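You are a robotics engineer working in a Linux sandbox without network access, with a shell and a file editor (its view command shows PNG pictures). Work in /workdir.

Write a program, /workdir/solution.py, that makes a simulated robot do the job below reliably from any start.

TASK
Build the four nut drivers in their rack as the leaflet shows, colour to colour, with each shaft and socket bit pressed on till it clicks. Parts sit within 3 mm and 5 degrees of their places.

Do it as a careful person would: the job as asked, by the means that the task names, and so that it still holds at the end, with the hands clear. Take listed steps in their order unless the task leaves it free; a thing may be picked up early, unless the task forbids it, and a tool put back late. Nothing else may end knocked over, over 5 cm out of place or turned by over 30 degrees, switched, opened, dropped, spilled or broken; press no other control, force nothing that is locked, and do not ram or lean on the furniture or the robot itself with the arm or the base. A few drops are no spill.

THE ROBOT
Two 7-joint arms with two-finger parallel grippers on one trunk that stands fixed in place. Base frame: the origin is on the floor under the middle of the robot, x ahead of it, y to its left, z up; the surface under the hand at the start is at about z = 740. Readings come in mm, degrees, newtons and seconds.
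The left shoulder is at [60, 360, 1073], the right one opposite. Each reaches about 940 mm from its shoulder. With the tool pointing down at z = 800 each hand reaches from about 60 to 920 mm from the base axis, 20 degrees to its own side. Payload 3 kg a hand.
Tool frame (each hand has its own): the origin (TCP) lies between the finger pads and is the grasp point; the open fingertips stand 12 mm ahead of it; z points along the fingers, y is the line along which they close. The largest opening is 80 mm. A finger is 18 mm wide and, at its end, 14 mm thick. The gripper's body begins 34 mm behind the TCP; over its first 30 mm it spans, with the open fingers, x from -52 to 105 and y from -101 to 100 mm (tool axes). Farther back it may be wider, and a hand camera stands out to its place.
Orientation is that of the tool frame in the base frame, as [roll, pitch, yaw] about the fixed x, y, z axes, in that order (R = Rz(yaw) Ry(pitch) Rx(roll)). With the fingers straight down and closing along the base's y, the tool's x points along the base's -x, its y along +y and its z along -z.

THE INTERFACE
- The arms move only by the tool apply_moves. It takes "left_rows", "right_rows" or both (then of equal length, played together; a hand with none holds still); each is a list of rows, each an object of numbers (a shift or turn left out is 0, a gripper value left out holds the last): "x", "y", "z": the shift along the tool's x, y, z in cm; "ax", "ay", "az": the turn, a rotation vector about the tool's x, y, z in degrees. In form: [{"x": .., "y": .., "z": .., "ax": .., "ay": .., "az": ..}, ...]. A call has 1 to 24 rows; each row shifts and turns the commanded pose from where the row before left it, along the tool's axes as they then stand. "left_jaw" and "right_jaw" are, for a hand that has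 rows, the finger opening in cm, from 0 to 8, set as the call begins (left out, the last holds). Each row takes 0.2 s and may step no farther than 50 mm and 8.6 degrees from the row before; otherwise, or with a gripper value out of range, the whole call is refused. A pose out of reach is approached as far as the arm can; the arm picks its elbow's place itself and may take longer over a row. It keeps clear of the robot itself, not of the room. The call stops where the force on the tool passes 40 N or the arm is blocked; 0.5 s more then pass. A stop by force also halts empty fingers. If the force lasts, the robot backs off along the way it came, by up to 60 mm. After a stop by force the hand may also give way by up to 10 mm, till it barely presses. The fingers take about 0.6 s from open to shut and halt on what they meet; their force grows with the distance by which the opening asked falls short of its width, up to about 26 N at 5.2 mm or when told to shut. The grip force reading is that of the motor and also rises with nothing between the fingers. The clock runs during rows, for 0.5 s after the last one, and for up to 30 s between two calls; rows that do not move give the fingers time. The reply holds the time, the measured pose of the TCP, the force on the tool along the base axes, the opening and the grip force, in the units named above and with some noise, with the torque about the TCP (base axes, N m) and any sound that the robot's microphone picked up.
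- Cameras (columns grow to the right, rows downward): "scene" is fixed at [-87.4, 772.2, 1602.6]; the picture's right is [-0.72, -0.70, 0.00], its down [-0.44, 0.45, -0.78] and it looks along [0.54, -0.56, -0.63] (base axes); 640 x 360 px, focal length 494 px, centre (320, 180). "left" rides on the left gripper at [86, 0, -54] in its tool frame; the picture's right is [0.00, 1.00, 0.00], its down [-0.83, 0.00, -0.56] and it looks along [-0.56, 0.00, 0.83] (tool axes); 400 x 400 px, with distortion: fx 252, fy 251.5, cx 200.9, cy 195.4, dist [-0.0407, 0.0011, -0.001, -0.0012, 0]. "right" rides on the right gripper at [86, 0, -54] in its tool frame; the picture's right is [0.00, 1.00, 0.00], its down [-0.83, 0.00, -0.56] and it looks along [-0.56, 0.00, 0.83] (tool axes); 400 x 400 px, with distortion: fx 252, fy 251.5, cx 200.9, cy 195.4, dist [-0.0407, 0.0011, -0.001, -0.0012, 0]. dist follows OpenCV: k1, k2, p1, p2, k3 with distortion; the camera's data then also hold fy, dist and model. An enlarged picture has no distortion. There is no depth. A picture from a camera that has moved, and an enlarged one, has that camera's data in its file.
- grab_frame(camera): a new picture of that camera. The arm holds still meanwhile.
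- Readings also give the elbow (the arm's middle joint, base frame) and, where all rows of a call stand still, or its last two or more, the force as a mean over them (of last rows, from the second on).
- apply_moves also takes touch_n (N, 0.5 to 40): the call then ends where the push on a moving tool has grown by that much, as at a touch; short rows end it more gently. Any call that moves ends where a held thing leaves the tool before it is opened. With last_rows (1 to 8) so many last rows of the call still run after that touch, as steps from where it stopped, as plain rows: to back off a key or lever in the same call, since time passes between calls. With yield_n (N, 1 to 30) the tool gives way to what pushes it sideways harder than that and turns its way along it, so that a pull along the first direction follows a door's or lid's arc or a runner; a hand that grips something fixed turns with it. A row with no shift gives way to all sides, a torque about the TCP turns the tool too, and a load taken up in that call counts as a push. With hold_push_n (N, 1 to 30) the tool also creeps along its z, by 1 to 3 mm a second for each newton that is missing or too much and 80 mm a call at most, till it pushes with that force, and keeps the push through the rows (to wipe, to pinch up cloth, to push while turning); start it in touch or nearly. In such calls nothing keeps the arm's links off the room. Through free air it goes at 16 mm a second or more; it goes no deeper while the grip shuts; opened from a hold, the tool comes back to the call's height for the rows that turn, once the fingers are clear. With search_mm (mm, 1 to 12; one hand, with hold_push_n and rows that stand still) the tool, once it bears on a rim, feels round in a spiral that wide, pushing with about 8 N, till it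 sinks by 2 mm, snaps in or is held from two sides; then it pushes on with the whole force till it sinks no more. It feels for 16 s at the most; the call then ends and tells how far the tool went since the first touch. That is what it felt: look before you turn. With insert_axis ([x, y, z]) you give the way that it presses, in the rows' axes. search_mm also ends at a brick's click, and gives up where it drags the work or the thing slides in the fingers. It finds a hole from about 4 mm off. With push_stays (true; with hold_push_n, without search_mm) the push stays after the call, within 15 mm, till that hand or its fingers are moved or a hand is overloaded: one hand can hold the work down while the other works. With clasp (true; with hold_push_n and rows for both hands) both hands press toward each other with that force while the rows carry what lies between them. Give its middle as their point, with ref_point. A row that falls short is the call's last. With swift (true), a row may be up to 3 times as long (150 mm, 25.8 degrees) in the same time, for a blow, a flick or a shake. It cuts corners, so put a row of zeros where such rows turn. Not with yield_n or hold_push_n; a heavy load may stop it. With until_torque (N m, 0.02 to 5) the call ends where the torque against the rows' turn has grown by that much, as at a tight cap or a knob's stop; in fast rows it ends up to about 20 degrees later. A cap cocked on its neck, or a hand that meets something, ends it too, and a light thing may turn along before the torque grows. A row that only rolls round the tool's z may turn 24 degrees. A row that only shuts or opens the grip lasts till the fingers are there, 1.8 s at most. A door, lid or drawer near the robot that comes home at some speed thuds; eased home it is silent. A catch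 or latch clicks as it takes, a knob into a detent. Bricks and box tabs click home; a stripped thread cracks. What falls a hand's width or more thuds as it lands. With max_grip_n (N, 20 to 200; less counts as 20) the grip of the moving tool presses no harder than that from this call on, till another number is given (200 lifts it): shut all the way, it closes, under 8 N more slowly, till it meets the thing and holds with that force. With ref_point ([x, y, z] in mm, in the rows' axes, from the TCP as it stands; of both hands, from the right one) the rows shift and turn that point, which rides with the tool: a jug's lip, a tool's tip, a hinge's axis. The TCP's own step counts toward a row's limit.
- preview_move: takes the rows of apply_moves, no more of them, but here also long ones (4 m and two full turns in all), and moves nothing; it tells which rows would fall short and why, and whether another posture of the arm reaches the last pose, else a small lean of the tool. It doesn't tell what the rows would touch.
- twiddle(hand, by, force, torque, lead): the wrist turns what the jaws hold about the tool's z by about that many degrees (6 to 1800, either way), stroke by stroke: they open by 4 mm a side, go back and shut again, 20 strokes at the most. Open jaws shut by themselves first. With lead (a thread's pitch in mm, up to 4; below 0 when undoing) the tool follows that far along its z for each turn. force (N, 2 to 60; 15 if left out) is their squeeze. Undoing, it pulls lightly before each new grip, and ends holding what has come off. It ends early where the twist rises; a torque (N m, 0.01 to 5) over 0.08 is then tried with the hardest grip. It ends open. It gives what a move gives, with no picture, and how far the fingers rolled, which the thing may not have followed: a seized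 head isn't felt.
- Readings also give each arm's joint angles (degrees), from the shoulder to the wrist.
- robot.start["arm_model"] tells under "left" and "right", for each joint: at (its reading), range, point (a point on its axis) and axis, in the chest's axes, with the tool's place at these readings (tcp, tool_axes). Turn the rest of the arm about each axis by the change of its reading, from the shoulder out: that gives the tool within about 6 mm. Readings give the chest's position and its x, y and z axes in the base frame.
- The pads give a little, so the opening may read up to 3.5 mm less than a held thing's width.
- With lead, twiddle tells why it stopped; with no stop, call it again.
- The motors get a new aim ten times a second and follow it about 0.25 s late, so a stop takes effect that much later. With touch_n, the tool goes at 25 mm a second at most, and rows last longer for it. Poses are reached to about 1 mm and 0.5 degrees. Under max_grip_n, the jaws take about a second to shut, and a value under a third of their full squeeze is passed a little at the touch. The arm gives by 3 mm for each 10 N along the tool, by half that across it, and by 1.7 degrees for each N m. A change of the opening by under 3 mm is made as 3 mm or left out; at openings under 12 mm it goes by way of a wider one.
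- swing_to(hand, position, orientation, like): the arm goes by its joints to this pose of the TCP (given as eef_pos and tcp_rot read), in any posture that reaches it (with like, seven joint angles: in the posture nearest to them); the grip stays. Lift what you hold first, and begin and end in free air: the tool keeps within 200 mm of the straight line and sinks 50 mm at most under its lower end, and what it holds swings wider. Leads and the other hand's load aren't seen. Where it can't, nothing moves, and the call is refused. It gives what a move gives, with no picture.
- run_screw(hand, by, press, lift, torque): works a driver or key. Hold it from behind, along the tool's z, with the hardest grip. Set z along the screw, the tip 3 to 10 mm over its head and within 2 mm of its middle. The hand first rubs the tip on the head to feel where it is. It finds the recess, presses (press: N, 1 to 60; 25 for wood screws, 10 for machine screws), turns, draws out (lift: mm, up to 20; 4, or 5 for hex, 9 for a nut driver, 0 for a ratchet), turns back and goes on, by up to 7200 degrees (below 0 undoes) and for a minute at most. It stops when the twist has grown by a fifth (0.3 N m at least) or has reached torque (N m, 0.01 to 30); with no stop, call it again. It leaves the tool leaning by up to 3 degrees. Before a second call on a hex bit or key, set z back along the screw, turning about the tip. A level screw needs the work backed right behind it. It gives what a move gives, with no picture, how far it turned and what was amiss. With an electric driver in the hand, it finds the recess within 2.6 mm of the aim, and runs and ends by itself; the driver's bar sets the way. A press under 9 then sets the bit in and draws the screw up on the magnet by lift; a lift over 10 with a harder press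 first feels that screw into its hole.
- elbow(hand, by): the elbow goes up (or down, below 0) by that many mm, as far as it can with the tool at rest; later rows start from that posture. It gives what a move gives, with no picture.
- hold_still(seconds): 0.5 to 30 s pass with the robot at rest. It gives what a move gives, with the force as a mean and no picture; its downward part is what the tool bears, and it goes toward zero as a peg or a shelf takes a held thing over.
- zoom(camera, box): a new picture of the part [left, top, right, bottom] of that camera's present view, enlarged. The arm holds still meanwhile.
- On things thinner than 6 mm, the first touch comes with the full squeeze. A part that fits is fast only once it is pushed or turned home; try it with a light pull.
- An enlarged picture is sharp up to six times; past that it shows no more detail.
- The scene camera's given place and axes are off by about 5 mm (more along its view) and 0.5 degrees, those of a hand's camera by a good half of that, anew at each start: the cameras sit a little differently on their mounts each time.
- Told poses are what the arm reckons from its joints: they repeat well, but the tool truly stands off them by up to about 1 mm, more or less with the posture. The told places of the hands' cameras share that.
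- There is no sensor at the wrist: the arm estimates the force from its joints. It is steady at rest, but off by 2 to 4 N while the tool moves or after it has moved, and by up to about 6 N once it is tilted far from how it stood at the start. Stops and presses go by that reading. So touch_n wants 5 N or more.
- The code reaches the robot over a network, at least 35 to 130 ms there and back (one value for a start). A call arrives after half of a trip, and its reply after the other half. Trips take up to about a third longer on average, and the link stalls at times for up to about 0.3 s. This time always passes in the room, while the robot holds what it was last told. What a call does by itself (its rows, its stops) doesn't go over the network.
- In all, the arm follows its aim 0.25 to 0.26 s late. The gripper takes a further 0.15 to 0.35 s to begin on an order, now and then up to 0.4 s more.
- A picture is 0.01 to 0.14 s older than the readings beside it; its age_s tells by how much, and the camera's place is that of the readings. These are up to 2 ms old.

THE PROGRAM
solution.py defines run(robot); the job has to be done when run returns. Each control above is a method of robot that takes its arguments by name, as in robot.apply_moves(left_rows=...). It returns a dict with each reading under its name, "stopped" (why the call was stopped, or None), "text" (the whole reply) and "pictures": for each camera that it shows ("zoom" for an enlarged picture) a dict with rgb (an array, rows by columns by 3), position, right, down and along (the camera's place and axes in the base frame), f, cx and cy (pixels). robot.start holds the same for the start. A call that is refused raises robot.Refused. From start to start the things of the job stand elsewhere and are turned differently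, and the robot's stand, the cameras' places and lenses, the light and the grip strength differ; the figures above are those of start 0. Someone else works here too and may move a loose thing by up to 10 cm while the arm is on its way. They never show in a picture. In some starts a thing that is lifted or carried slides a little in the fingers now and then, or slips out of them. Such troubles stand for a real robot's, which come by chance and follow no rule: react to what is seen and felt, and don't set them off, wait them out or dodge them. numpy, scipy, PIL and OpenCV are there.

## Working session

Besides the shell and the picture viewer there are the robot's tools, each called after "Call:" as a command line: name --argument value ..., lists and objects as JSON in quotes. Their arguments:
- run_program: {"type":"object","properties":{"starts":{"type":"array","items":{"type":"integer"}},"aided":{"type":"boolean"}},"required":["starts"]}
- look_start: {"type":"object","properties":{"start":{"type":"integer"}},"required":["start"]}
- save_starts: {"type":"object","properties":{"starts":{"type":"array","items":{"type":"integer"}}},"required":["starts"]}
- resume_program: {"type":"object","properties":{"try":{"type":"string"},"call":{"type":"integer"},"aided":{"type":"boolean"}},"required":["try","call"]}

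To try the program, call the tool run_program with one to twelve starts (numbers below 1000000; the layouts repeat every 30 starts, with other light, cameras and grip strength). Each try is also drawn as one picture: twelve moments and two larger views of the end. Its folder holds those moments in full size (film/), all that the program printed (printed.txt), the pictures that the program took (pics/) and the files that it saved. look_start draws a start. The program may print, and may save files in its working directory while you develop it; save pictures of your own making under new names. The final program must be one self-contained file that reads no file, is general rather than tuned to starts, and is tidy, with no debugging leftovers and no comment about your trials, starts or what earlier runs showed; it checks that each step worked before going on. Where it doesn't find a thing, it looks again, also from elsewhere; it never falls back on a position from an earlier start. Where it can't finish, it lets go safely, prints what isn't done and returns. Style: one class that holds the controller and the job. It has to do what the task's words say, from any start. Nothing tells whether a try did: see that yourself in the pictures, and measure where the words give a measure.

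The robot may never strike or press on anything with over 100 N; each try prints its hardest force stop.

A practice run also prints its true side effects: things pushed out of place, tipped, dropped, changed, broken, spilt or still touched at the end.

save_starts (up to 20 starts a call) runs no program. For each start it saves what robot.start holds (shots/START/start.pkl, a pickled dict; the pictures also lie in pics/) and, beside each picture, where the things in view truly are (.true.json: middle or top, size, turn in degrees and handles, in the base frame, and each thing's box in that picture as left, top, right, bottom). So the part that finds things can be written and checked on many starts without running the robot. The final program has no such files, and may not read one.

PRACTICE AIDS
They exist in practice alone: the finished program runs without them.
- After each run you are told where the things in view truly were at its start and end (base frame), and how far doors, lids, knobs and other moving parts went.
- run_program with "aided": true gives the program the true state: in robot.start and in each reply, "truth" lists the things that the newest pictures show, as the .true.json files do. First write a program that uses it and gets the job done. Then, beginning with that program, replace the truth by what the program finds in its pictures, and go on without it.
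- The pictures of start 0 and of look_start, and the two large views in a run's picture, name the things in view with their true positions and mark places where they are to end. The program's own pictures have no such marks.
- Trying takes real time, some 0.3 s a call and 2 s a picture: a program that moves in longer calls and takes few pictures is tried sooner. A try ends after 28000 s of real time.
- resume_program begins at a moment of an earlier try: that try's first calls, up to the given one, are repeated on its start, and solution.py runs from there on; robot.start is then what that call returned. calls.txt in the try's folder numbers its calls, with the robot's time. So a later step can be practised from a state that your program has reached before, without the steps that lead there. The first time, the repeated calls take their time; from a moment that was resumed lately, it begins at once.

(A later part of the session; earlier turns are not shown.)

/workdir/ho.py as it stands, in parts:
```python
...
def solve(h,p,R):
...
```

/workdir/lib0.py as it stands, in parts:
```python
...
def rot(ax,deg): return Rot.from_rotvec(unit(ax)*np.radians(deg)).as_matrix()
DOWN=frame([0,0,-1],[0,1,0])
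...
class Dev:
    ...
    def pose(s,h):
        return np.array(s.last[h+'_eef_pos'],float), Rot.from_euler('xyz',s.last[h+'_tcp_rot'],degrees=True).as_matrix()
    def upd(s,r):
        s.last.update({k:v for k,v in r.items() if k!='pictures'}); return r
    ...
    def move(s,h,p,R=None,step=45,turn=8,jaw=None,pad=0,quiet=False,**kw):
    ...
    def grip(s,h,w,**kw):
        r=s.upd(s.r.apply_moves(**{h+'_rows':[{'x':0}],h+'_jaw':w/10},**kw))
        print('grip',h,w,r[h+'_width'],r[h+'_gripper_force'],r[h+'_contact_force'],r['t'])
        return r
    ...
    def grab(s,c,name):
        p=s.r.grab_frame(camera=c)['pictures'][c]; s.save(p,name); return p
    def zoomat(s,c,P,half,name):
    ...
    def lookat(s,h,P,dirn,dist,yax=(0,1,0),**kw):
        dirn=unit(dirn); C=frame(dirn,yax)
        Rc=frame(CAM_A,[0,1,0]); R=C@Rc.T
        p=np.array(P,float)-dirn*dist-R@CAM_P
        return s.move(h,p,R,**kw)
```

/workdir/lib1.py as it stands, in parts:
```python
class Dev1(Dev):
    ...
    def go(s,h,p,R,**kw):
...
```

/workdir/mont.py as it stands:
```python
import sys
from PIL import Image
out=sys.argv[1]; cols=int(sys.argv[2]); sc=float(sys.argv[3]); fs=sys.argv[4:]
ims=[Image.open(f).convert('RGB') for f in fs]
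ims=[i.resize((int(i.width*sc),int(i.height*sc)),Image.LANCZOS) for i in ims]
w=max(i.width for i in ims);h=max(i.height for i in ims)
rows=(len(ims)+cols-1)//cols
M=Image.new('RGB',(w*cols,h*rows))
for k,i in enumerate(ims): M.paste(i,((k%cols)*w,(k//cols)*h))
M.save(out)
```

View /tmp/m.png

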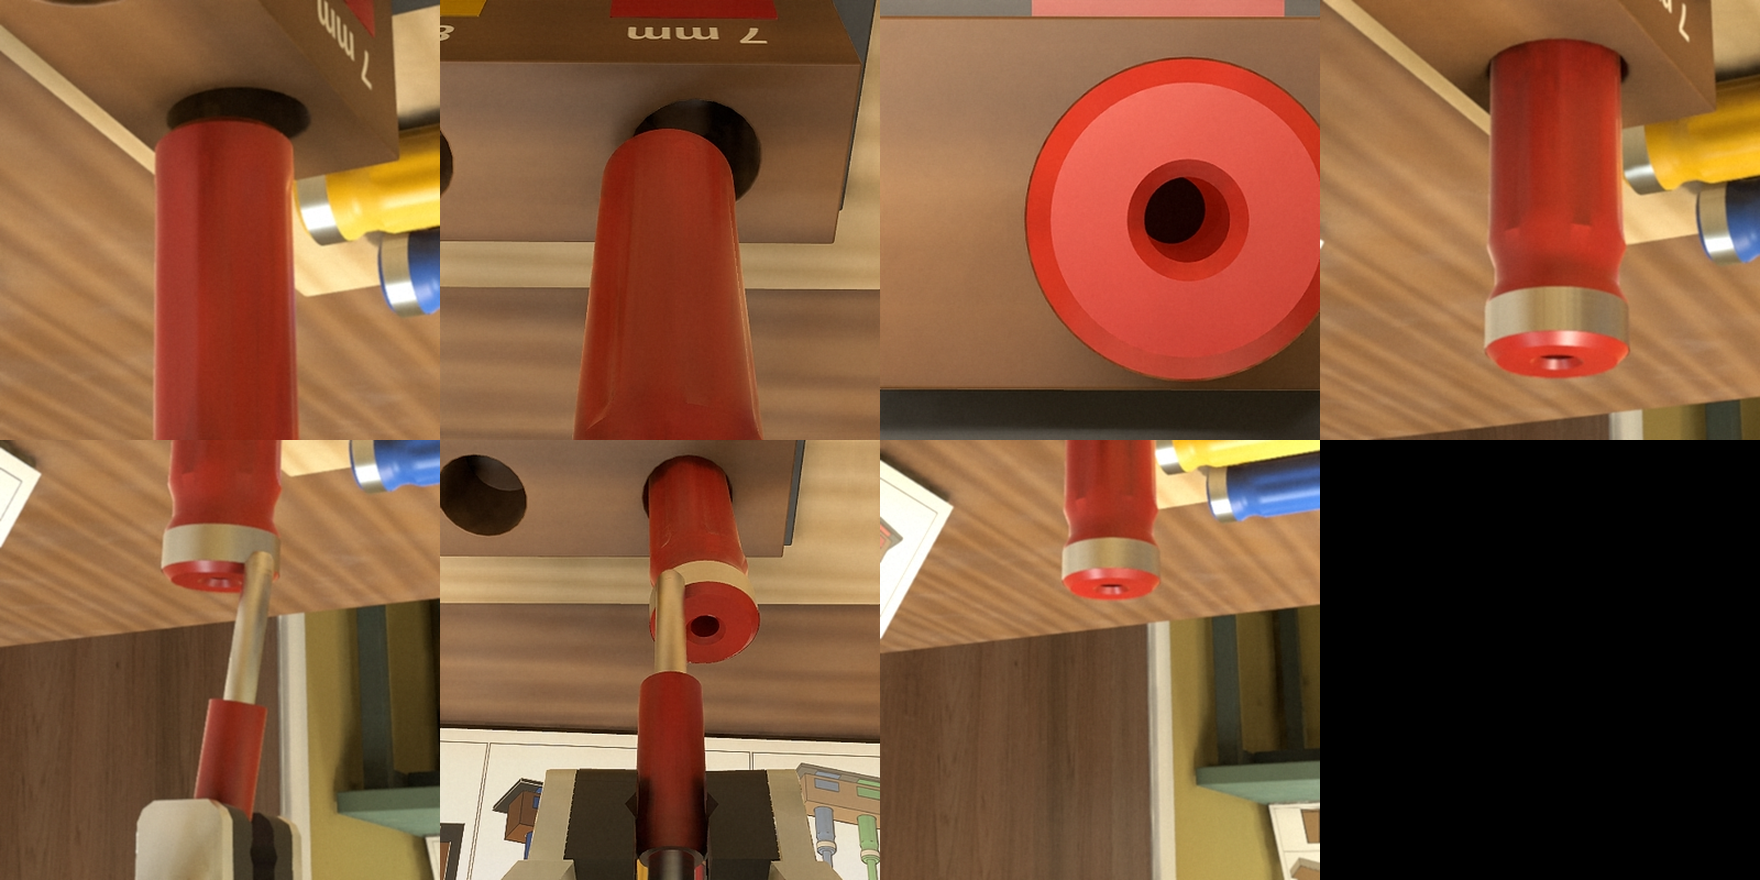

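```bash
cd /workdir; cat > e6.py <<'E'
def run(robot):
    d=Dev1(robot); Z=np.array([0,0,1.])
    import json
    log={}
    def zz(h,P,half,name):
        d.upd(robot.apply_moves(**{h+'_rows':[{'x':0}]}))
        d.zoomat(h,P,half,name); p,R=d.pose(h); log[name]=dict(p=p.tolist(),R=R.tolist(),w=d.last[h+'_width'])
    h='left'
    d.move('right',[420,-420,1050],DOWN)
    # calibration on the drive tops
    k=0
    for yaw,tilt,dz in ((0,0,25),(0,0,120),(85,0,25),(-90,0,25),(-180,0,25),(-180,0,120),(0,30,30),(0,-20,30)):
        R=rot(Z,yaw)@rot([0,1,0],tilt)@DOWN
        P=np.array([520,140,848.]); d.go(h,P-R[:,2]*dz,R)
        zz(h,P,12,'cal%d'%k); k+=1
    d.go(h,[520,140,950],DOWN)
    for w in (80,40,14):
        d.grip(h,w); p,R=d.pose(h)
        for s in (-1,1): zz(h,p+R@[0,s*(w/2+6),0],17,'pad%d_%d'%(w,s))
    d.grip(h,80)
    for n,P,half,dist in (('rackL',[645,130,795],50,220),('rackR',[645,-60,795],50,220),('hole',[645,126,795],17,160),('standL',[520,240,784],40,200),('standR',[520,90,784],40,200),
                     ('handle',[630,240,762],52,260),('butt',[592,240,762],18,260),('collar',[662,240,762],18,260),('peg',[520,-30,752],50,220)):
        d.lookat(h,P,[0.001,0,-1],dist); zz(h,P,half,n)
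    d.move(h,[520,140,1050],DOWN)
    d.lookat(h,[600,30,760],[0.001,0,-1],420); d.grab(h,'all'); p,R=d.pose(h); log['all']=dict(p=p.tolist(),R=R.tolist(),w=80)
    d.go(h,[450,300,1000],DOWN)
    d.lookat(h,[520,240,815],[0.0,-1,-0.3],200,yax=[1,0,0]); zz(h,[520,240,815],38,'shaft'); zz(h,[520,240,838],14,'drive')
    d.go(h,[450,350,1050],DOWN)
    h='right'
    for c,P in (('red',[504,-227,755]),('yellow',[592,-312,747]),('green',[695,-311,748]),('blue',[505,42,758])):
        d.lookat(h,P,[0.001,0,-1],200); zz(h,P,18,c)
    json.dump(log,open('log.json','w'))
E
cat lib0.py kin.py lib1.py e6.py > solution.py
```

```text
(no output)
```

Call:
run_program --starts '[0]'

```text
start 0: the program ran to its end; ended at 104 s after 102 calls; force stops 0; side effects: none; picture: runs/010_start0/film.png
truly, at the start (base frame, mm): red driver handle middle [630.0, -245.0, 762.0], turned -90.0 degrees; yellow driver handle middle [630.0, 240.0, 762.0], turned -90.0 degrees; green driver handle middle [630.0, -180.0, 762.0], turned -90.0 degrees; blue driver handle middle [630.0, 305.0, 762.0], turned -90.0 degrees; red driver shaft middle [520.0, 190.0, 800.0], turned -90.0 degrees; red socket bit middle [504.0, -227.0, 755.0], turned 94.0 degrees; yellow driver shaft middle [520.0, 90.0, 800.0], turned -90.0 degrees; yellow socket bit middle [592.0, -312.0, 747.0], turned 107.0 degrees; green driver shaft middle [520.0, 240.0, 800.0], turned -90.0 degrees; green socket bit middle [695.0, -311.0, 748.0], turned 158.0 degrees; blue driver shaft middle [520.0, 140.0, 800.0], turned -90.0 degrees; blue socket bit middle [505.0, 42.0, 758.0], turned -104.0 degrees; driver board middle [600.0, 30.0, 762.0], turned -90.0 degrees; driver rack middle [645.0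, 30.0, 772.0], turned -90.0 degrees; nut driver leaflet middle [902.0, 92.0, 873.0], turned -93.0 degrees
truly, at the end (base frame, mm): red driver handle middle [630.0, -245.0, 762.0], turned -90.0 degrees; yellow driver handle middle [630.0, 240.0, 762.0], turned -90.0 degrees; green driver handle middle [630.0, -180.0, 762.0], turned -90.0 degrees; blue driver handle middle [630.0, 305.0, 762.0], turned -90.0 degrees; red driver shaft middle [520.0, 190.0, 800.0], turned -90.0 degrees; red socket bit middle [504.0, -227.0, 755.0], turned 94.0 degrees; yellow driver shaft middle [520.0, 90.0, 800.0], turned -90.0 degrees; yellow socket bit middle [592.0, -312.0, 747.0], turned 107.0 degrees; green driver shaft middle [520.0, 240.0, 800.0], turned -90.0 degrees; green socket bit middle [695.0, -311.0, 748.0], turned 158.0 degrees; blue driver shaft middle [520.0, 140.0, 800.0], turned -90.0 degrees; blue socket bit middle [505.0, 42.0, 758.0], turned -104.0 degrees; driver board middle [600.0, 30.0, 762.0], turned -90.0 degrees; driver rack middle [645.0, 30.0, 772.0], turned -90.0 degrees; nut driver leaflet middle [902.0, 92.0, 873.0], turned -93.0 degrees
0.1] F [-0.3, 0.1, 0.4] w 79.9 J [11.9, 62.0, 10.7, 50.9, 1.5, 99.9, 19.7] None []
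left t 60.9 to [560.7 240.  891.1] err [1. 0. 0.] rot [ 0.1  0.  -0.1] F [2.0, 1.2, 0.2] w 79.9 J [2.4, 28.0, 9.7, 105.6, 2.4, 80.1, 11.3] None []
left t 63.9 to [560.7  90.  891.1] err [-1.1  0.   0.5] rot [-0.3  0.   0.2] F [1.9, 1.3, -0.5] w 79.9 J [11.9, 35.4, 14.4, 94.5, 5.8, 82.2, 23.4] None []
left t 66.4 to [670.7 240.  929.1] err [ 0.2 -0.1 -0.1] rot [ 0.1  0.2 -0.2] F [0.8, -0.1, 1.3] w 79.9 J [3.6, 45.3, 8.5, 70.4, 0.5, 98.4, 11.4] None []
left t 68.1 to [632.7 240.  929.1] err [0.4 0.8 0. ] rot [ 0.   0.2 -0.2] F [3.0, 0.6, 0.6] w 79.9 J [3.0, 37.1, 8.8, 84.4, 1.2, 92.6, 11.5] None []
left t 70.0 to [702.7 240.  929.1] err [ 0.  -0.7  1.3] rot [-0.1 -0.4  0.2] F [0.7, -0.4, 0.0] w 79.9 J [4.6, 53.9, 8.0, 54.7, -0.2, 104.8, 11.0] None []
left t 72.8 to [560.7 -30.  879.1] err [ 0.3 -0.2 -0.4] rot [-0.2 -0.2 -0.1] F [2.1, 1.7, 0.2] w 79.9 J [21.6, 47.4, 15.4, 76.4, 7.1, 85.8, 32.6] None []
left t 75.6 to [ 520.  140. 1050.] err [ 0.2  0.7 -0.1] rot [ 0.1  0.2 -0.2] F [1.9, 0.2, -0.4] w 79.9 J [13.9, -5.0, 11.3, 127.6, 1.3, 57.5, 24.7] None []
left t 77.8 to [ 640.5   30.  1087.1] err [-6.3  4.4 -1.6] rot [ 0.  -1.9 -0.2] F [0.5, 0.3, 0.1] w 79.9 J [19.8, 53.5, 13.2, 33.8, 6.0, 121.5, 32.4] None []
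go [ 14. -21.  -5. 152.  -3.  49.  11.] 22.0 15
left t 82.4 to [ 450.  300. 1000.] err [0.7 0.2 0.3] rot [-0.6 -0.   0. ] F [0.5, 0.3, 0.8] w 79.9 J [4.0, -21.1, 5.0, 152.1, 1.6, 49.0, 7.6] None []
left t 85.5 to [520.  330.8 884.9] err [-0.9 -0.6  0.1] rot [-0.  -0.1  0.3] F [1.5, 1.5, 1.4] w 79.9 J [20.7, 10.8, -28.1, 138.5, 57.4, 55.3, -141.6] None []
go [ 11. -27.  -9. 149.  -5.  58.   5.] 25.0 19
left t 92.5 to [ 450.  350. 1050.] err [-0.2 -0.5 -0.4] rot [-0.1 -0.2  0.2] F [0.1, 1.1, -0.1] w 79.9 J [11.9, -26.9, -9.9, 148.8, -5.4, 57.7, 5.8] None []
right t 94.5 to [ 544.7 -227.   862.1] err [-0.2  0.   0.1] rot [ 0.1  0.2 -0.2] F [-1.6, -0.5, 0.0] w 80.1 J [8.2, 28.7, 4.9, 109.2, 5.1, 75.8, 10.3] None []
right t 96.6 to [ 632.7 -312.   854.1] err [ 0.9 -0.8  0.2] rot [-0.   0.1 -0.2] F [-1.9, 1.1, 1.0] w 80.1 J [2.9, 41.3, 1.2, 88.4, 1.6, 84.5, 3.3] None []
right t 99.2 to [ 735.7 -311.   855.1] err [-0.8 -0.2  0.4] rot [0.  0.  0.4] F [-1.7, 0.6, 0.5] w 80.1 J [3.1, 74.6, 1.4, 27.6, 0.9, 111.7, 4.3] None []
right t 102.9 to [545.7  42.  865.1] err [ 0.8 -0.6  0.3] rot [ 0.1  0.  -0. ] F [-1.6, 0.2, -0.2] w 80.1 J [25.0, 46.9, 12.2, 78.8, 10.2, 83.5, 31.9] None []
```

```bash
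cd /workdir/runs/010_start0; head -24 printed.txt | cut -c1-200; python3 ../../mont.py /tmp/m.png 4 1 cal?.png pad80* pad40* pad14* shaft.png drive.png
```

```text
right t 1.6 to [ 420. -420. 1050.] err [-0.3 -0.3 -0.5] rot [-0.2 -0.1 -0.1] F [-0.3, -0.9, 0.4] w 80.1 J [-2.8, -31.7, -6.6, 152.8, -3.8, 58.7, -6.5] None []
go [ 21.  13.   4. 136.  -2.  32.  27.] 38.0 4
left t 3.7 to [520. 140. 873.] err [-0.1  0.1 -0.4] rot [ 0.  -0.  -0.1] F [-0.4, -0.2, 0.3] w 80.1 J [20.3, 12.8, 5.1, 135.6, -2.1, 31.8, 27.1] None []
go [ 20.   2.   5. 133.  -0.  45.  26.] 41.0 3
left t 6.7 to [520. 140. 968.] err [ 0.3 -0.5 -0.6] rot [-0.3  0.2 -0.1] F [0.2, 0.0, 0.8] w 80.1 J [19.9, 1.9, 5.7, 132.8, -0.5, 45.7, 26.1] None []
go [ 32.  13.  -6. 136.   3.  32. 109.] 10.0 11
left t 11.2 to [520. 140. 873.] err [0.6 0.6 0.8] rot [ 0.3  0.1 -0. ] F [0.6, -0.8, 1.1] w 80.1 J [25.6, 12.5, -0.1, 135.8, 0.1, 31.4, 110.4] None []
go [  9.  13.  16. 136.  -7.  32. -60.] 38.0 22
left t 17.9 to [520. 140. 873.] err [ 0.1  0.4 -0.1] rot [ 0.2 -0.2  0. ] F [1.5, 0.8, -0.3] w 80.1 J [2.3, 13.8, 22.4, 135.4, -9.4, 32.2, -57.9] None []
go [  -8.   15.   33.  135.  -15.   33. -144.] 39.0 11
left t 22.4 to [520. 140. 873.] err [-0.6  0.4  0.4] rot [-0.  -0.2 -0.2] F [0.9, -0.4, 0.1] w 80.1 J [-11.5, 15.7, 35.7, 135.1, -16.6, 33.3, -142.6] None []
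go [  18.    2.    8.  133.   -0.   45. -154.] 41.0 4
left t 25.5 to [520. 140. 968.] err [ 0.1 -0.6  0.1] rot [ 0.2  0.2 -0.3] F [0.2, 0.2, -1.1] w 80.1 J [-14.0, 2.0, 39.8, 133.2, -2.2, 45.2, -152.4] None []
go [ 15.  27.   6. 109.   8.  72.  17.] 65.0 22
left t 32.2 to [535. 140. 874.] err [ 0.2 -0.3  0.2] rot [0.2 0.2 0.1] F [0.5, 0.0, 1.8] w 80.1 J [6.8, 28.1, 15.6, 109.2, 4.3, 71.7, 20.1] None []
go [ 34.  10. -11. 146. -42.   9.  64.] 28.0 10
left t 36.4 to [509.7 140.  876.2] err [0.5 0.2 0.1] rot [-0.1  0.2 -0.2] F [1.4, 0.9, 0.4] w 80.1 J [20.5, 9.7, 1.3, 144.8, -47.0, 10.2, 67.3] None []
go [ 21.   3.   5. 134.  -0.  43.  26.] 40.0 6
left t 40.0 to [520. 140. 950.] err [ 0.  -0.2  0.1] rot [-0.1  0.2 -0.2] F [0.3, -0.5, -0.1] w 80.1 J [16.0, 3.5, 9.6, 133.7, -0.8, 43.0, 26.3] None []
grip left 80 80.1 0.1 [-0.1, 1.2, -0.9] 40.8
grip left 40 40.0 0.1 [-0.1, 1.3, -0.8] 43.9
grip left 14 14.1 0.0 [-0.1, 1.3, -0.9] 46.9
grip left 80 79.9 0.0 [-0.1, 1.3, -0.8] 50.3
left t 52.1 to [685.7 130.  922.1] err [ 0.1 -0.5 -1.1] rot [ 0.  0. -0.] F [1.4, 0.0, 1.6] w 79.9 J [13.1, 57.8, 7.9, 49.4, 4.1, 105.5, 19.2] None []Traceback (most recent call last):
  File "/workdir/runs/010_start0/../../mont.py", line 4, in <module>
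    ims=[Image.open(f).convert('RGB') for f in fs]
         ~~~~~~~~~~^^^
    raise UnidentifiedImageError(msg)
PIL.UnidentifiedImageError: cannot identify image file 'pad80_-1.json'
```

View /tmp/m.png

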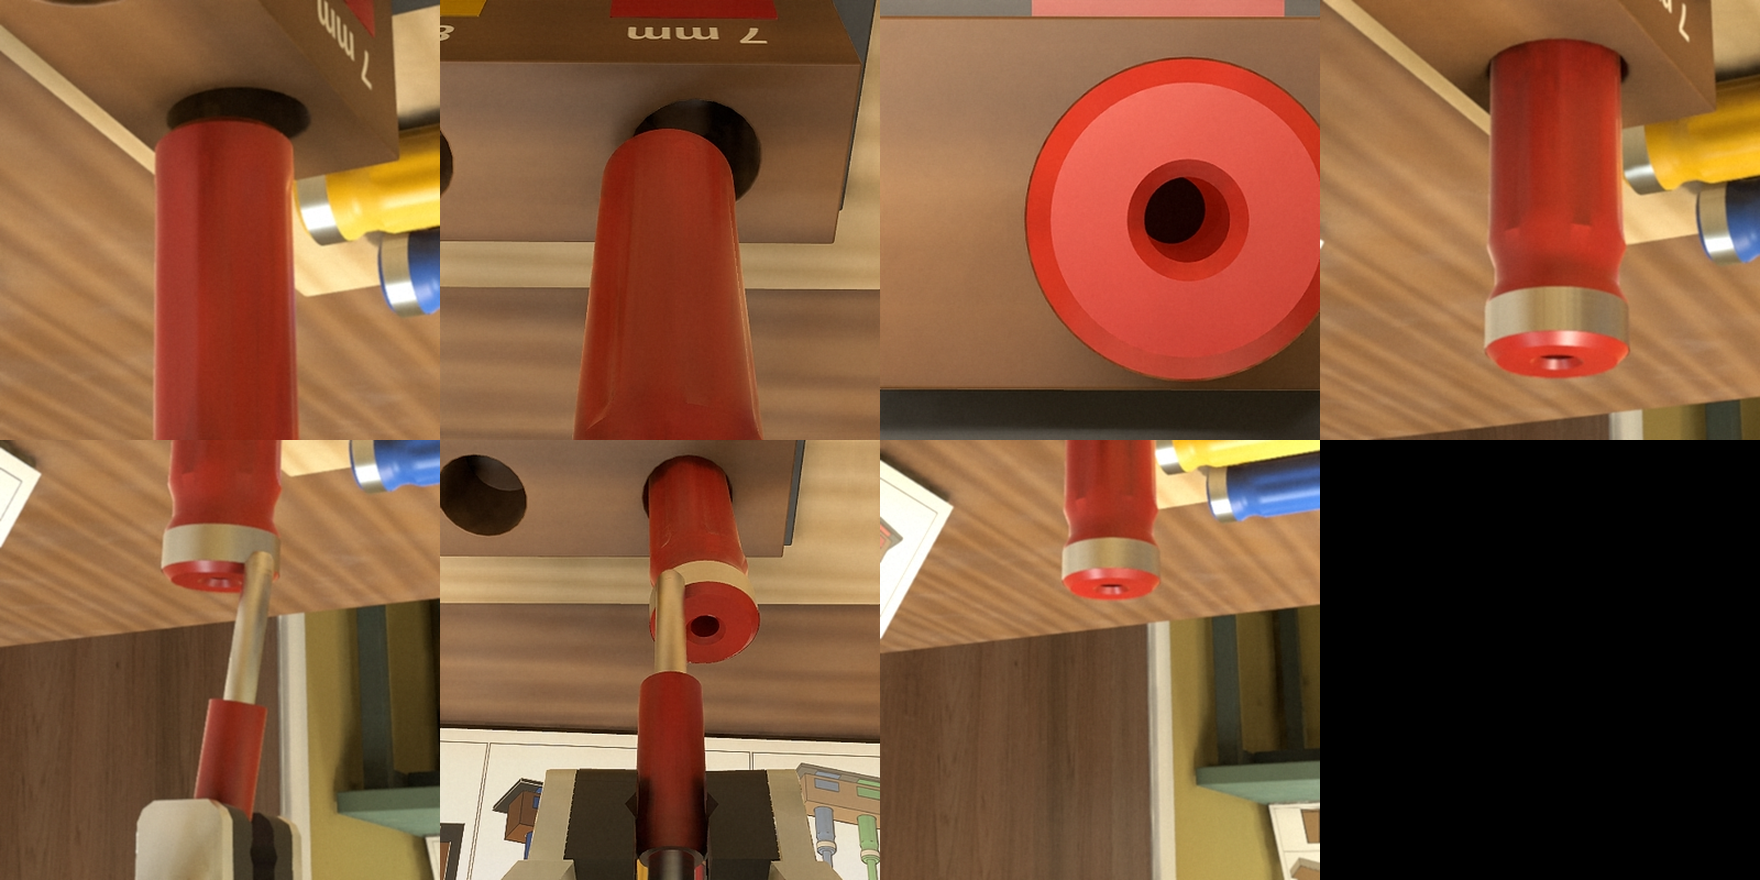

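```bash
cd /workdir/runs/010_start0; python3 ../../mont.py /tmp/m.png 4 1 cal?.png pad80*.png pad40*.png pad14*.png shaft.png drive.png
```

```text
(no output)
```

View /tmp/m.png

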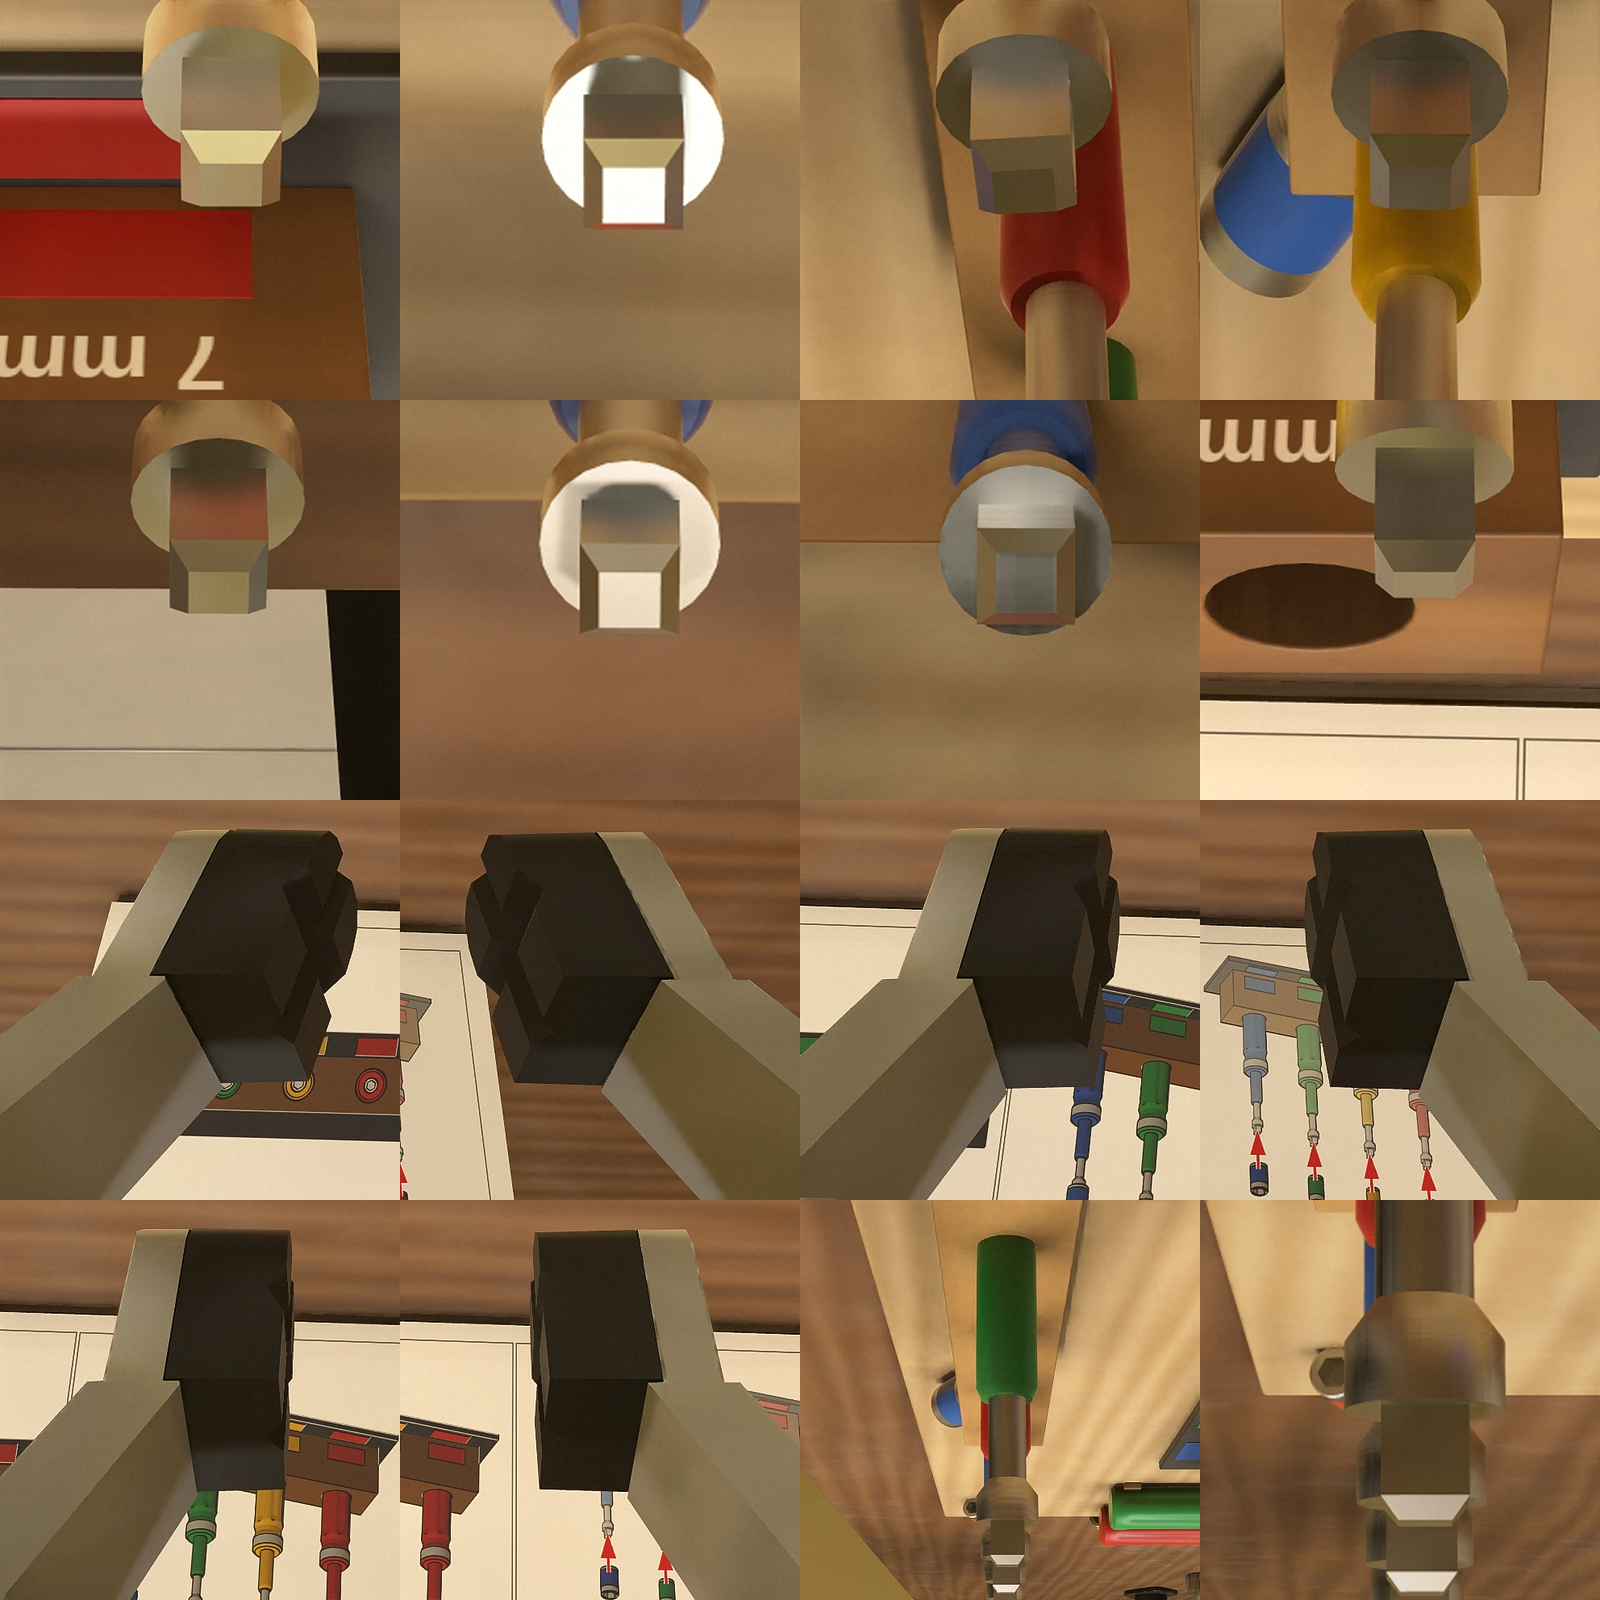

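```bash
cd /workdir; cat > cal.py <<'E'
import json,numpy as np,cv2
from scipy.optimize import least_squares
from scipy.spatial.transform import Rotation as Rot
np.set_printoptions(precision=2,suppress=True,linewidth=150)
D='runs/010_start0/'; log=json.load(open(D+'log.json'))
def cam(n,x):
    j=json.load(open(D+n+'.json')); R=np.array(log[n]['R'])
    C=np.column_stack([j['right'],j['down'],j['along']])@Rot.from_rotvec(x[3:6],degrees=True).as_matrix()
    return np.array(j['position'])+R@x[:3],C,j['f'],j['cx'],j['cy']
def proj(n,x,P):
    o,C,f,cx,cy=cam(n,x); v=(P-o)@C
    return np.stack([cx+f*v[...,0]/v[...,2],cy+f*v[...,1]/v[...,2]],-1),v[...,2]/f
def ray(n,x,uv):
    o,C,f,cx,cy=cam(n,x); return o,C@np.array([(uv[0]-cx)/f,(uv[1]-cy)/f,1])
obs=[(231.5,184.5),(233.5,195),(224,190),(222,189.5),(219,192.5),(229.5,199.5),(226,182.5),(225.5,184.5)]
def res(x):
    o=[]
    for k,uv in enumerate(obs):
        p,s=proj('cal%d'%k,x,x[6:]); o+=list((p-uv)*s)
    return np.array(o+list(x[3:6]*0.3)+list(x[:3]*0.03))
s=least_squares(res,[0,0,0,0,0,0,520,140,848]); X=s.x
if __name__=='__main__':
    print(X,s.fun)
    for n in ('cal0','cal1','pad80_1'):
        j=json.load(open(D+n+'.json')); R=np.array(log[n]['R']); print(R.T@(np.array(j['position'])-log[n]['p']),R.T@j['along'],j['f'])
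    def tri(L):
        A=np.zeros((3,3));b=np.zeros(3)
        for n,uv,sg in L:
            o,d=ray(n,X,uv); R=np.array(log[n]['R']); o=R.T@(o-log[n]['p']); d=R.T@d
            o[1]*=sg; d[1]*=sg; o[1]-=log[n]['w']/2; d/=np.linalg.norm(d)
            M=np.eye(3)-np.outer(d,d); A+=M; b+=M@o
        return np.linalg.solve(A,b)
    N=['pad80_-1','pad80_1','pad40_-1','pad40_1','pad14_-1','pad14_1']; S=[-1,1]*3
    for name,pts in (('back outer near',[(149,174),(274,179),(157,178),(269,180),(161,179),(262,179)]),('back far outer',[(219,281),(215,284),(207,288),(219,289),(195,291),(228,291)]),
        ('back far inner',[(309,283),(114,282),(298,287),(131,288),(286,290),(138,290)]),('tip outer',[(234,29),(197,32),(203,29),(221,30),(190,29),(237,30)]),('tip inner',[(335,32),(89,35),(309,30),(118,32),(291,31),(135,31)])):
        print(name,tri(list(zip(N,pts,S))))
E
python3 cal.py; cd runs/010_start0;  python3 ../../mont.py /tmp/m.png 4 1 rackL.png rackR.png hole.png standL.png standR.png handle.png butt.png collar.png peg.png all.png red.png yellow.png green.png blue.png
```

```text
[  1.83  -0.63  -0.79   0.14  -0.14  -0.04 519.89 139.68 847.55] [-0.11  0.08  0.12 -0.02  0.02 -0.03 -0.11  0.03  0.16 -0.11 -0.13  0.01 -0.01  0.02  0.06  0.03  0.04 -0.04 -0.01  0.05 -0.02 -0.02]
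[ 86.    -0.55 -54.2 ] [-0.56 -0.    0.83] 1877.3
[ 86.19  -0.47 -53.9 ] [-0.56 -0.    0.83] 3139.4
[ 85.9   -0.65 -54.25] [-0.56 -0.    0.83] 1013.6
back outer near [ 7.66  9.44 -4.63]
back far outer [-7.52  7.71 -5.78]
back far inner [-9.86 -0.08 -4.51]
tip outer [ 6.4   9.64 11.76]
tip inner [ 4.57  0.02 13.01]
```

View /tmp/m.png

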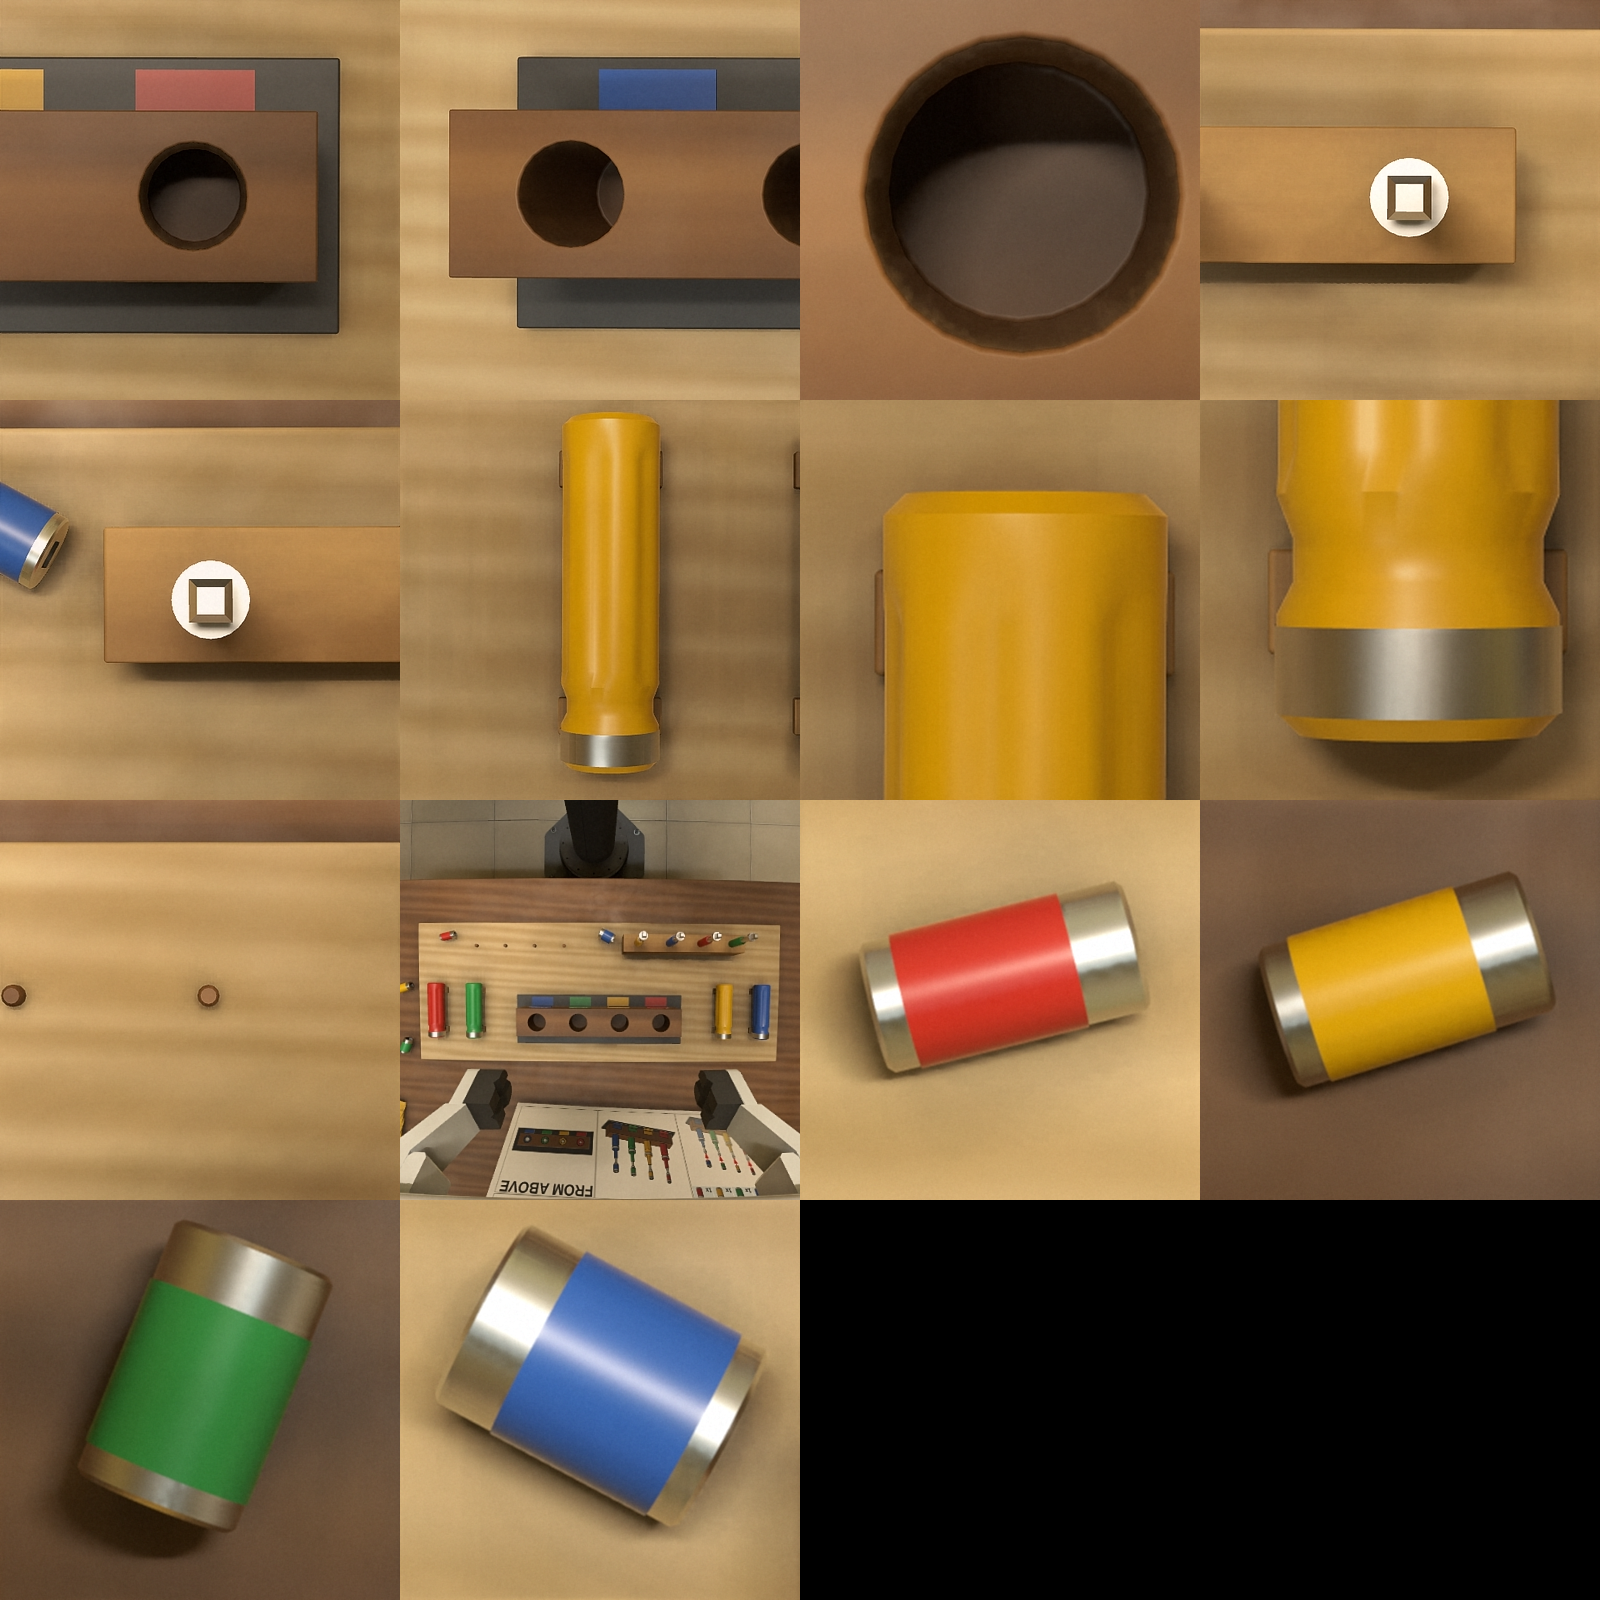

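```bash
cd /workdir; cat > meas.py <<'E'
from cal import *
def on(n,uv,z):
    o,d=ray(n,X,uv); return (o+d*(z-o[2])/d[2])[:2]-[600,30]
def show(n,z,**k): print(n,z,{a:on(n,uv,z).round(1).tolist() for a,uv in k.items()})
show('rackL',795,c1=(317,112),c2=(317,282),hl=(138,196),hr=(247,196),ht=(193,141),hb=(193,250))
show('rackL',752,p1=(339,58),p2=(339,333),pa1=(135,69),pa2=(255,69),pb=(44,69))
show('rackR',795,c1=(49,110),c2=(49,277),hl=(117,193),hr=(224,193),h2=(363,193))
show('rackR',752,p1=(118,57),p2=(118,328),pa1=(199,69),pa2=(317,69))
show('hole',795,l=(64,193),r=(382,193),t=(222,34),b=(222,353))
show('hole',762,l=(90,192),r=(347,192))
show('standL',784,c1=(316,128),c2=(316,263)); show('standR',784,c1=(104,127),c2=(104,262))
show('standL',749,e=(200,29)); show('standL',840,l=(169,198),r=(249,198)); show('standL',846,l=(187,198),r=(232,198)); show('standL',848,l=(196,198),r=(223,198))
show('peg',754,a=(14,196),b=(208,196),l=(197,196),r=(219,196))
show('butt',762,l=(84,116),r=(367,116),l0=(103,92),r0=(347,92))
show('butt',752,l=(75,171),r=(375,275))
show('collar',762,l=(77,228),r=(362,228),l2=(77,311),l3=(100,335),r3=(340,335),n0=(78,93),n1=(94,140),n1r=(344,140),n2=(94,180),n3=(80,222))
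show('collar',775,a=(220,229),b=(220,320))
show('handle',762,a=(162,100),b=(259,100))
def sc(n,z):
    j=json.load(open(D+n+'.json')); return (j['position'][2]+1-z)/j['f']
for n,z,r,w,l in (('red',755,6,((90,137),(120,267)),((62,211),(98,202),(276,160),(345,143))),('yellow',747,7,((87,138),(132,281)),((64,219),(103,208),(279,156),(345,137))),
  ('green',748,8,((150,77),(308,139)),((158,315),(175,273),(235,100),(257,42))),('blue',758,9,((186,51),(93,231)),((332,253),(300,235),(132,138),(73,105)))):
    l=np.array(l,float); print(n,'w',np.linalg.norm(np.subtract(*w))*sc(n,z),np.linalg.norm(np.diff(l,axis=0),axis=1)*sc(n,z+r))
# shaft profile, side view
def up(n,uv,y0):
    o,d=ray(n,X,uv); P=o+d*(y0-o[1])/d[1]; return P.round(1)
for uv,y in (((207,35),245.5),((177,43),240),((236,43),240),((177,190),240),((237,190),240),((208,196),243.5),((190,240),240),((229,240),240)): print(uv,up('shaft',uv,y))
for uv,y in (((175,100),240),((275,100),240),((144,140),240),((304,140),240),((144,200),240),((180,203),243.2),((180,295),243.2),((270,295),243.2),((197,318),242),((253,318),242)): print(uv,up('drive',uv,y))
j=json.load(open('runs/009_start0/b0.json')); k=(j['position'][2]-854)/j['f']/1.1; print('bore',121*k,86*k,274*k)
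j=json.load(open('runs/005_start0/c3.json')); print(j['f'],160/j['f'])
E
python3 meas.py
```

```text
rackL 795 {'c1': [23.4, 127.3], 'c2': [66.6, 127.4], 'hl': [44.8, 81.9], 'hr': [44.8, 109.6], 'ht': [30.8, 95.8], 'hb': [58.5, 95.9]}
rackL 752 {'p1': [3.0, 139.5], 'p2': [86.4, 139.5], 'pa1': [6.4, 77.6], 'pa2': [6.4, 114.0], 'pb': [6.4, 50.0]}
rackR 795 {'c1': [22.5, -127.0], 'c2': [65.8, -126.9], 'hl': [44.0, -109.3], 'hr': [44.0, -81.6], 'h2': [43.9, -45.5]}
rackR 752 {'p1': [2.2, -140.2], 'p2': [85.9, -140.1], 'pa1': [5.9, -115.1], 'pa2': [5.8, -78.6]}
hole 795 {'l': [44.9, 82.0], 'r': [44.9, 109.6], 't': [31.1, 95.7], 'b': [58.8, 95.7]}
hole 762 {'l': [45.0, 82.2], 'r': [45.0, 109.1]}
standL 784 {'c1': [-94.0, 231.4], 'c2': [-66.6, 231.4]}
standR 784 {'c1': [-94.0, 38.2], 'c2': [-66.5, 38.0]}
standL 749 {'e': [-119.9, 207.5]}
standL 840 {'l': [-80.1, 203.8], 'r': [-80.1, 215.5]}
standL 846 {'l': [-80.1, 206.5], 'r': [-80.1, 212.9]}
standL 848 {'l': [-80.1, 207.8], 'r': [-80.1, 211.6]}
peg 754 {'a': [-80.1, -109.5], 'b': [-80.0, -60.6], 'l': [-80.0, -63.4], 'r': [-80.0, -57.9]}
butt 762 {'l': [-14.1, 196.9], 'r': [-14.2, 222.7], 'l0': [-16.3, 198.6], 'r0': [-16.3, 220.9]}
butt 752 {'l': [-9.1, 195.6], 'r': [0.7, 224.0]}
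collar 762 {'l': [65.9, 196.8], 'r': [66.0, 222.8], 'l2': [73.5, 196.8], 'l3': [75.7, 198.9], 'r3': [75.8, 220.8], 'n0': [53.6, 197.0], 'n1': [57.9, 198.4], 'n1r': [58.0, 221.2], 'n2': [61.6, 198.4], 'n3': [65.4, 197.1]}
collar 775 {'a': [65.8, 209.8], 'b': [73.7, 209.8]}
handle 762 {'a': [5.3, 196.8], 'b': [5.2, 222.4]}
red w 12.225696181490987 [ 3.3  16.26  6.32]
yellow w 13.722622592494139 [ 3.58 16.21  6.07]
green w 15.274487759533297 [ 3.92 15.82  5.36]
blue w 18.214994418721457 [ 3.15 16.66  5.81]
(207, 35) [519.8 245.5 783.8]
(177, 43) [513.8 240.  783. ]
(236, 43) [525.7 240.  783. ]
(177, 190) [513.9 240.  813.9]
(237, 190) [525.5 240.  813.9]
(208, 196) [519.9 243.5 816.1]
(190, 240) [516.4 240.  823.8]
(229, 240) [523.9 240.  823.8]
(175, 100) [516.1 240.  831.5]
(275, 100) [523.4 240.  831.5]
(144, 140) [513.9 240.  834.4]
(304, 140) [525.4 240.  834.5]
(144, 200) [513.9 240.  838.8]
(180, 203) [516.5 243.2 839.6]
(180, 295) [516.5 243.2 846. ]
(270, 295) [522.8 243.2 846. ]
(197, 318) [517.7 242.  847.5]
(253, 318) [521.6 242.  847.5]
bore 9.422005571030638 6.696632058749049 21.335781210433016
1569.7 0.10193030515385106
```

```bash
cd /workdir; cat > e7.py <<'E'
def run(robot):
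    d=Dev1(robot); Z=np.array([0,0,1.])
    def say(r): print('  >',r['t'],r['left_eef_pos'],r['left_tcp_rot'],r['left_contact_force'],r['left_width'],r['stopped'],{k:v for k,v in r.items() if not k.startswith(('left_','right_','chest','t','pictures','stopped','left joints'))})
    def fine(h,p,R):
        for i in range(5):
            d.move(h,p,R,quiet=True)
            if np.linalg.norm((d.pose(h)[0]-p)[:2])<0.35: break
        print('fine',i,d.pose(h)[0]-p)
    H=np.array([644.9,125.7,0])
    fine('left',H+Z*882,DOWN)
    r=d.move('left',H+Z*835,DOWN,touch_n=10,step=10); say(r)
    d.grip('left',45)
    d.move('left',H+Z*940,DOWN)
    d.lookat('right',H+Z*870,[0.4,0.87,-0.42],300,yax=[-0.87,0.4,0])
    d.grip('left',25)
    d.move('left',[520,190,900],DOWN)
    fine('left',np.array([520,189.8,816]),DOWN)
    d.grip('left',0)
    d.move('left',[520,190,935],DOWN,step=25)
    d.move('left',H+Z*935,DOWN)
    fine('left',H+Z*922,DOWN)
    d.zoomat('right',H+Z*870,45,'b2')
    d.zoomat('left',H+Z*870,45,'b3')
    for z in list(range(918,896,-4))+list(range(896,876,-1)):
        r=d.move('left',H+Z*z,DOWN,pad=2,quiet=True); say(r)
        if r['left_contact_force'][2]>28: break
    d.zoomat('right',H+Z*870,45,'b4')
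    r=d.move('left',H+Z*895,DOWN); say(r)
    d.zoomat('right',H+Z*870,45,'b5')
    r=d.move('left',H+Z*880,DOWN,touch_n=8); say(r)
    d.grip('left',25)
    d.move('left',H+Z*1000,DOWN)
    d.zoomat('right',H+Z*885,55,'b6')
E
cat lib0.py kin.py lib1.py e7.py > solution.py
```

```text
(no output)
```

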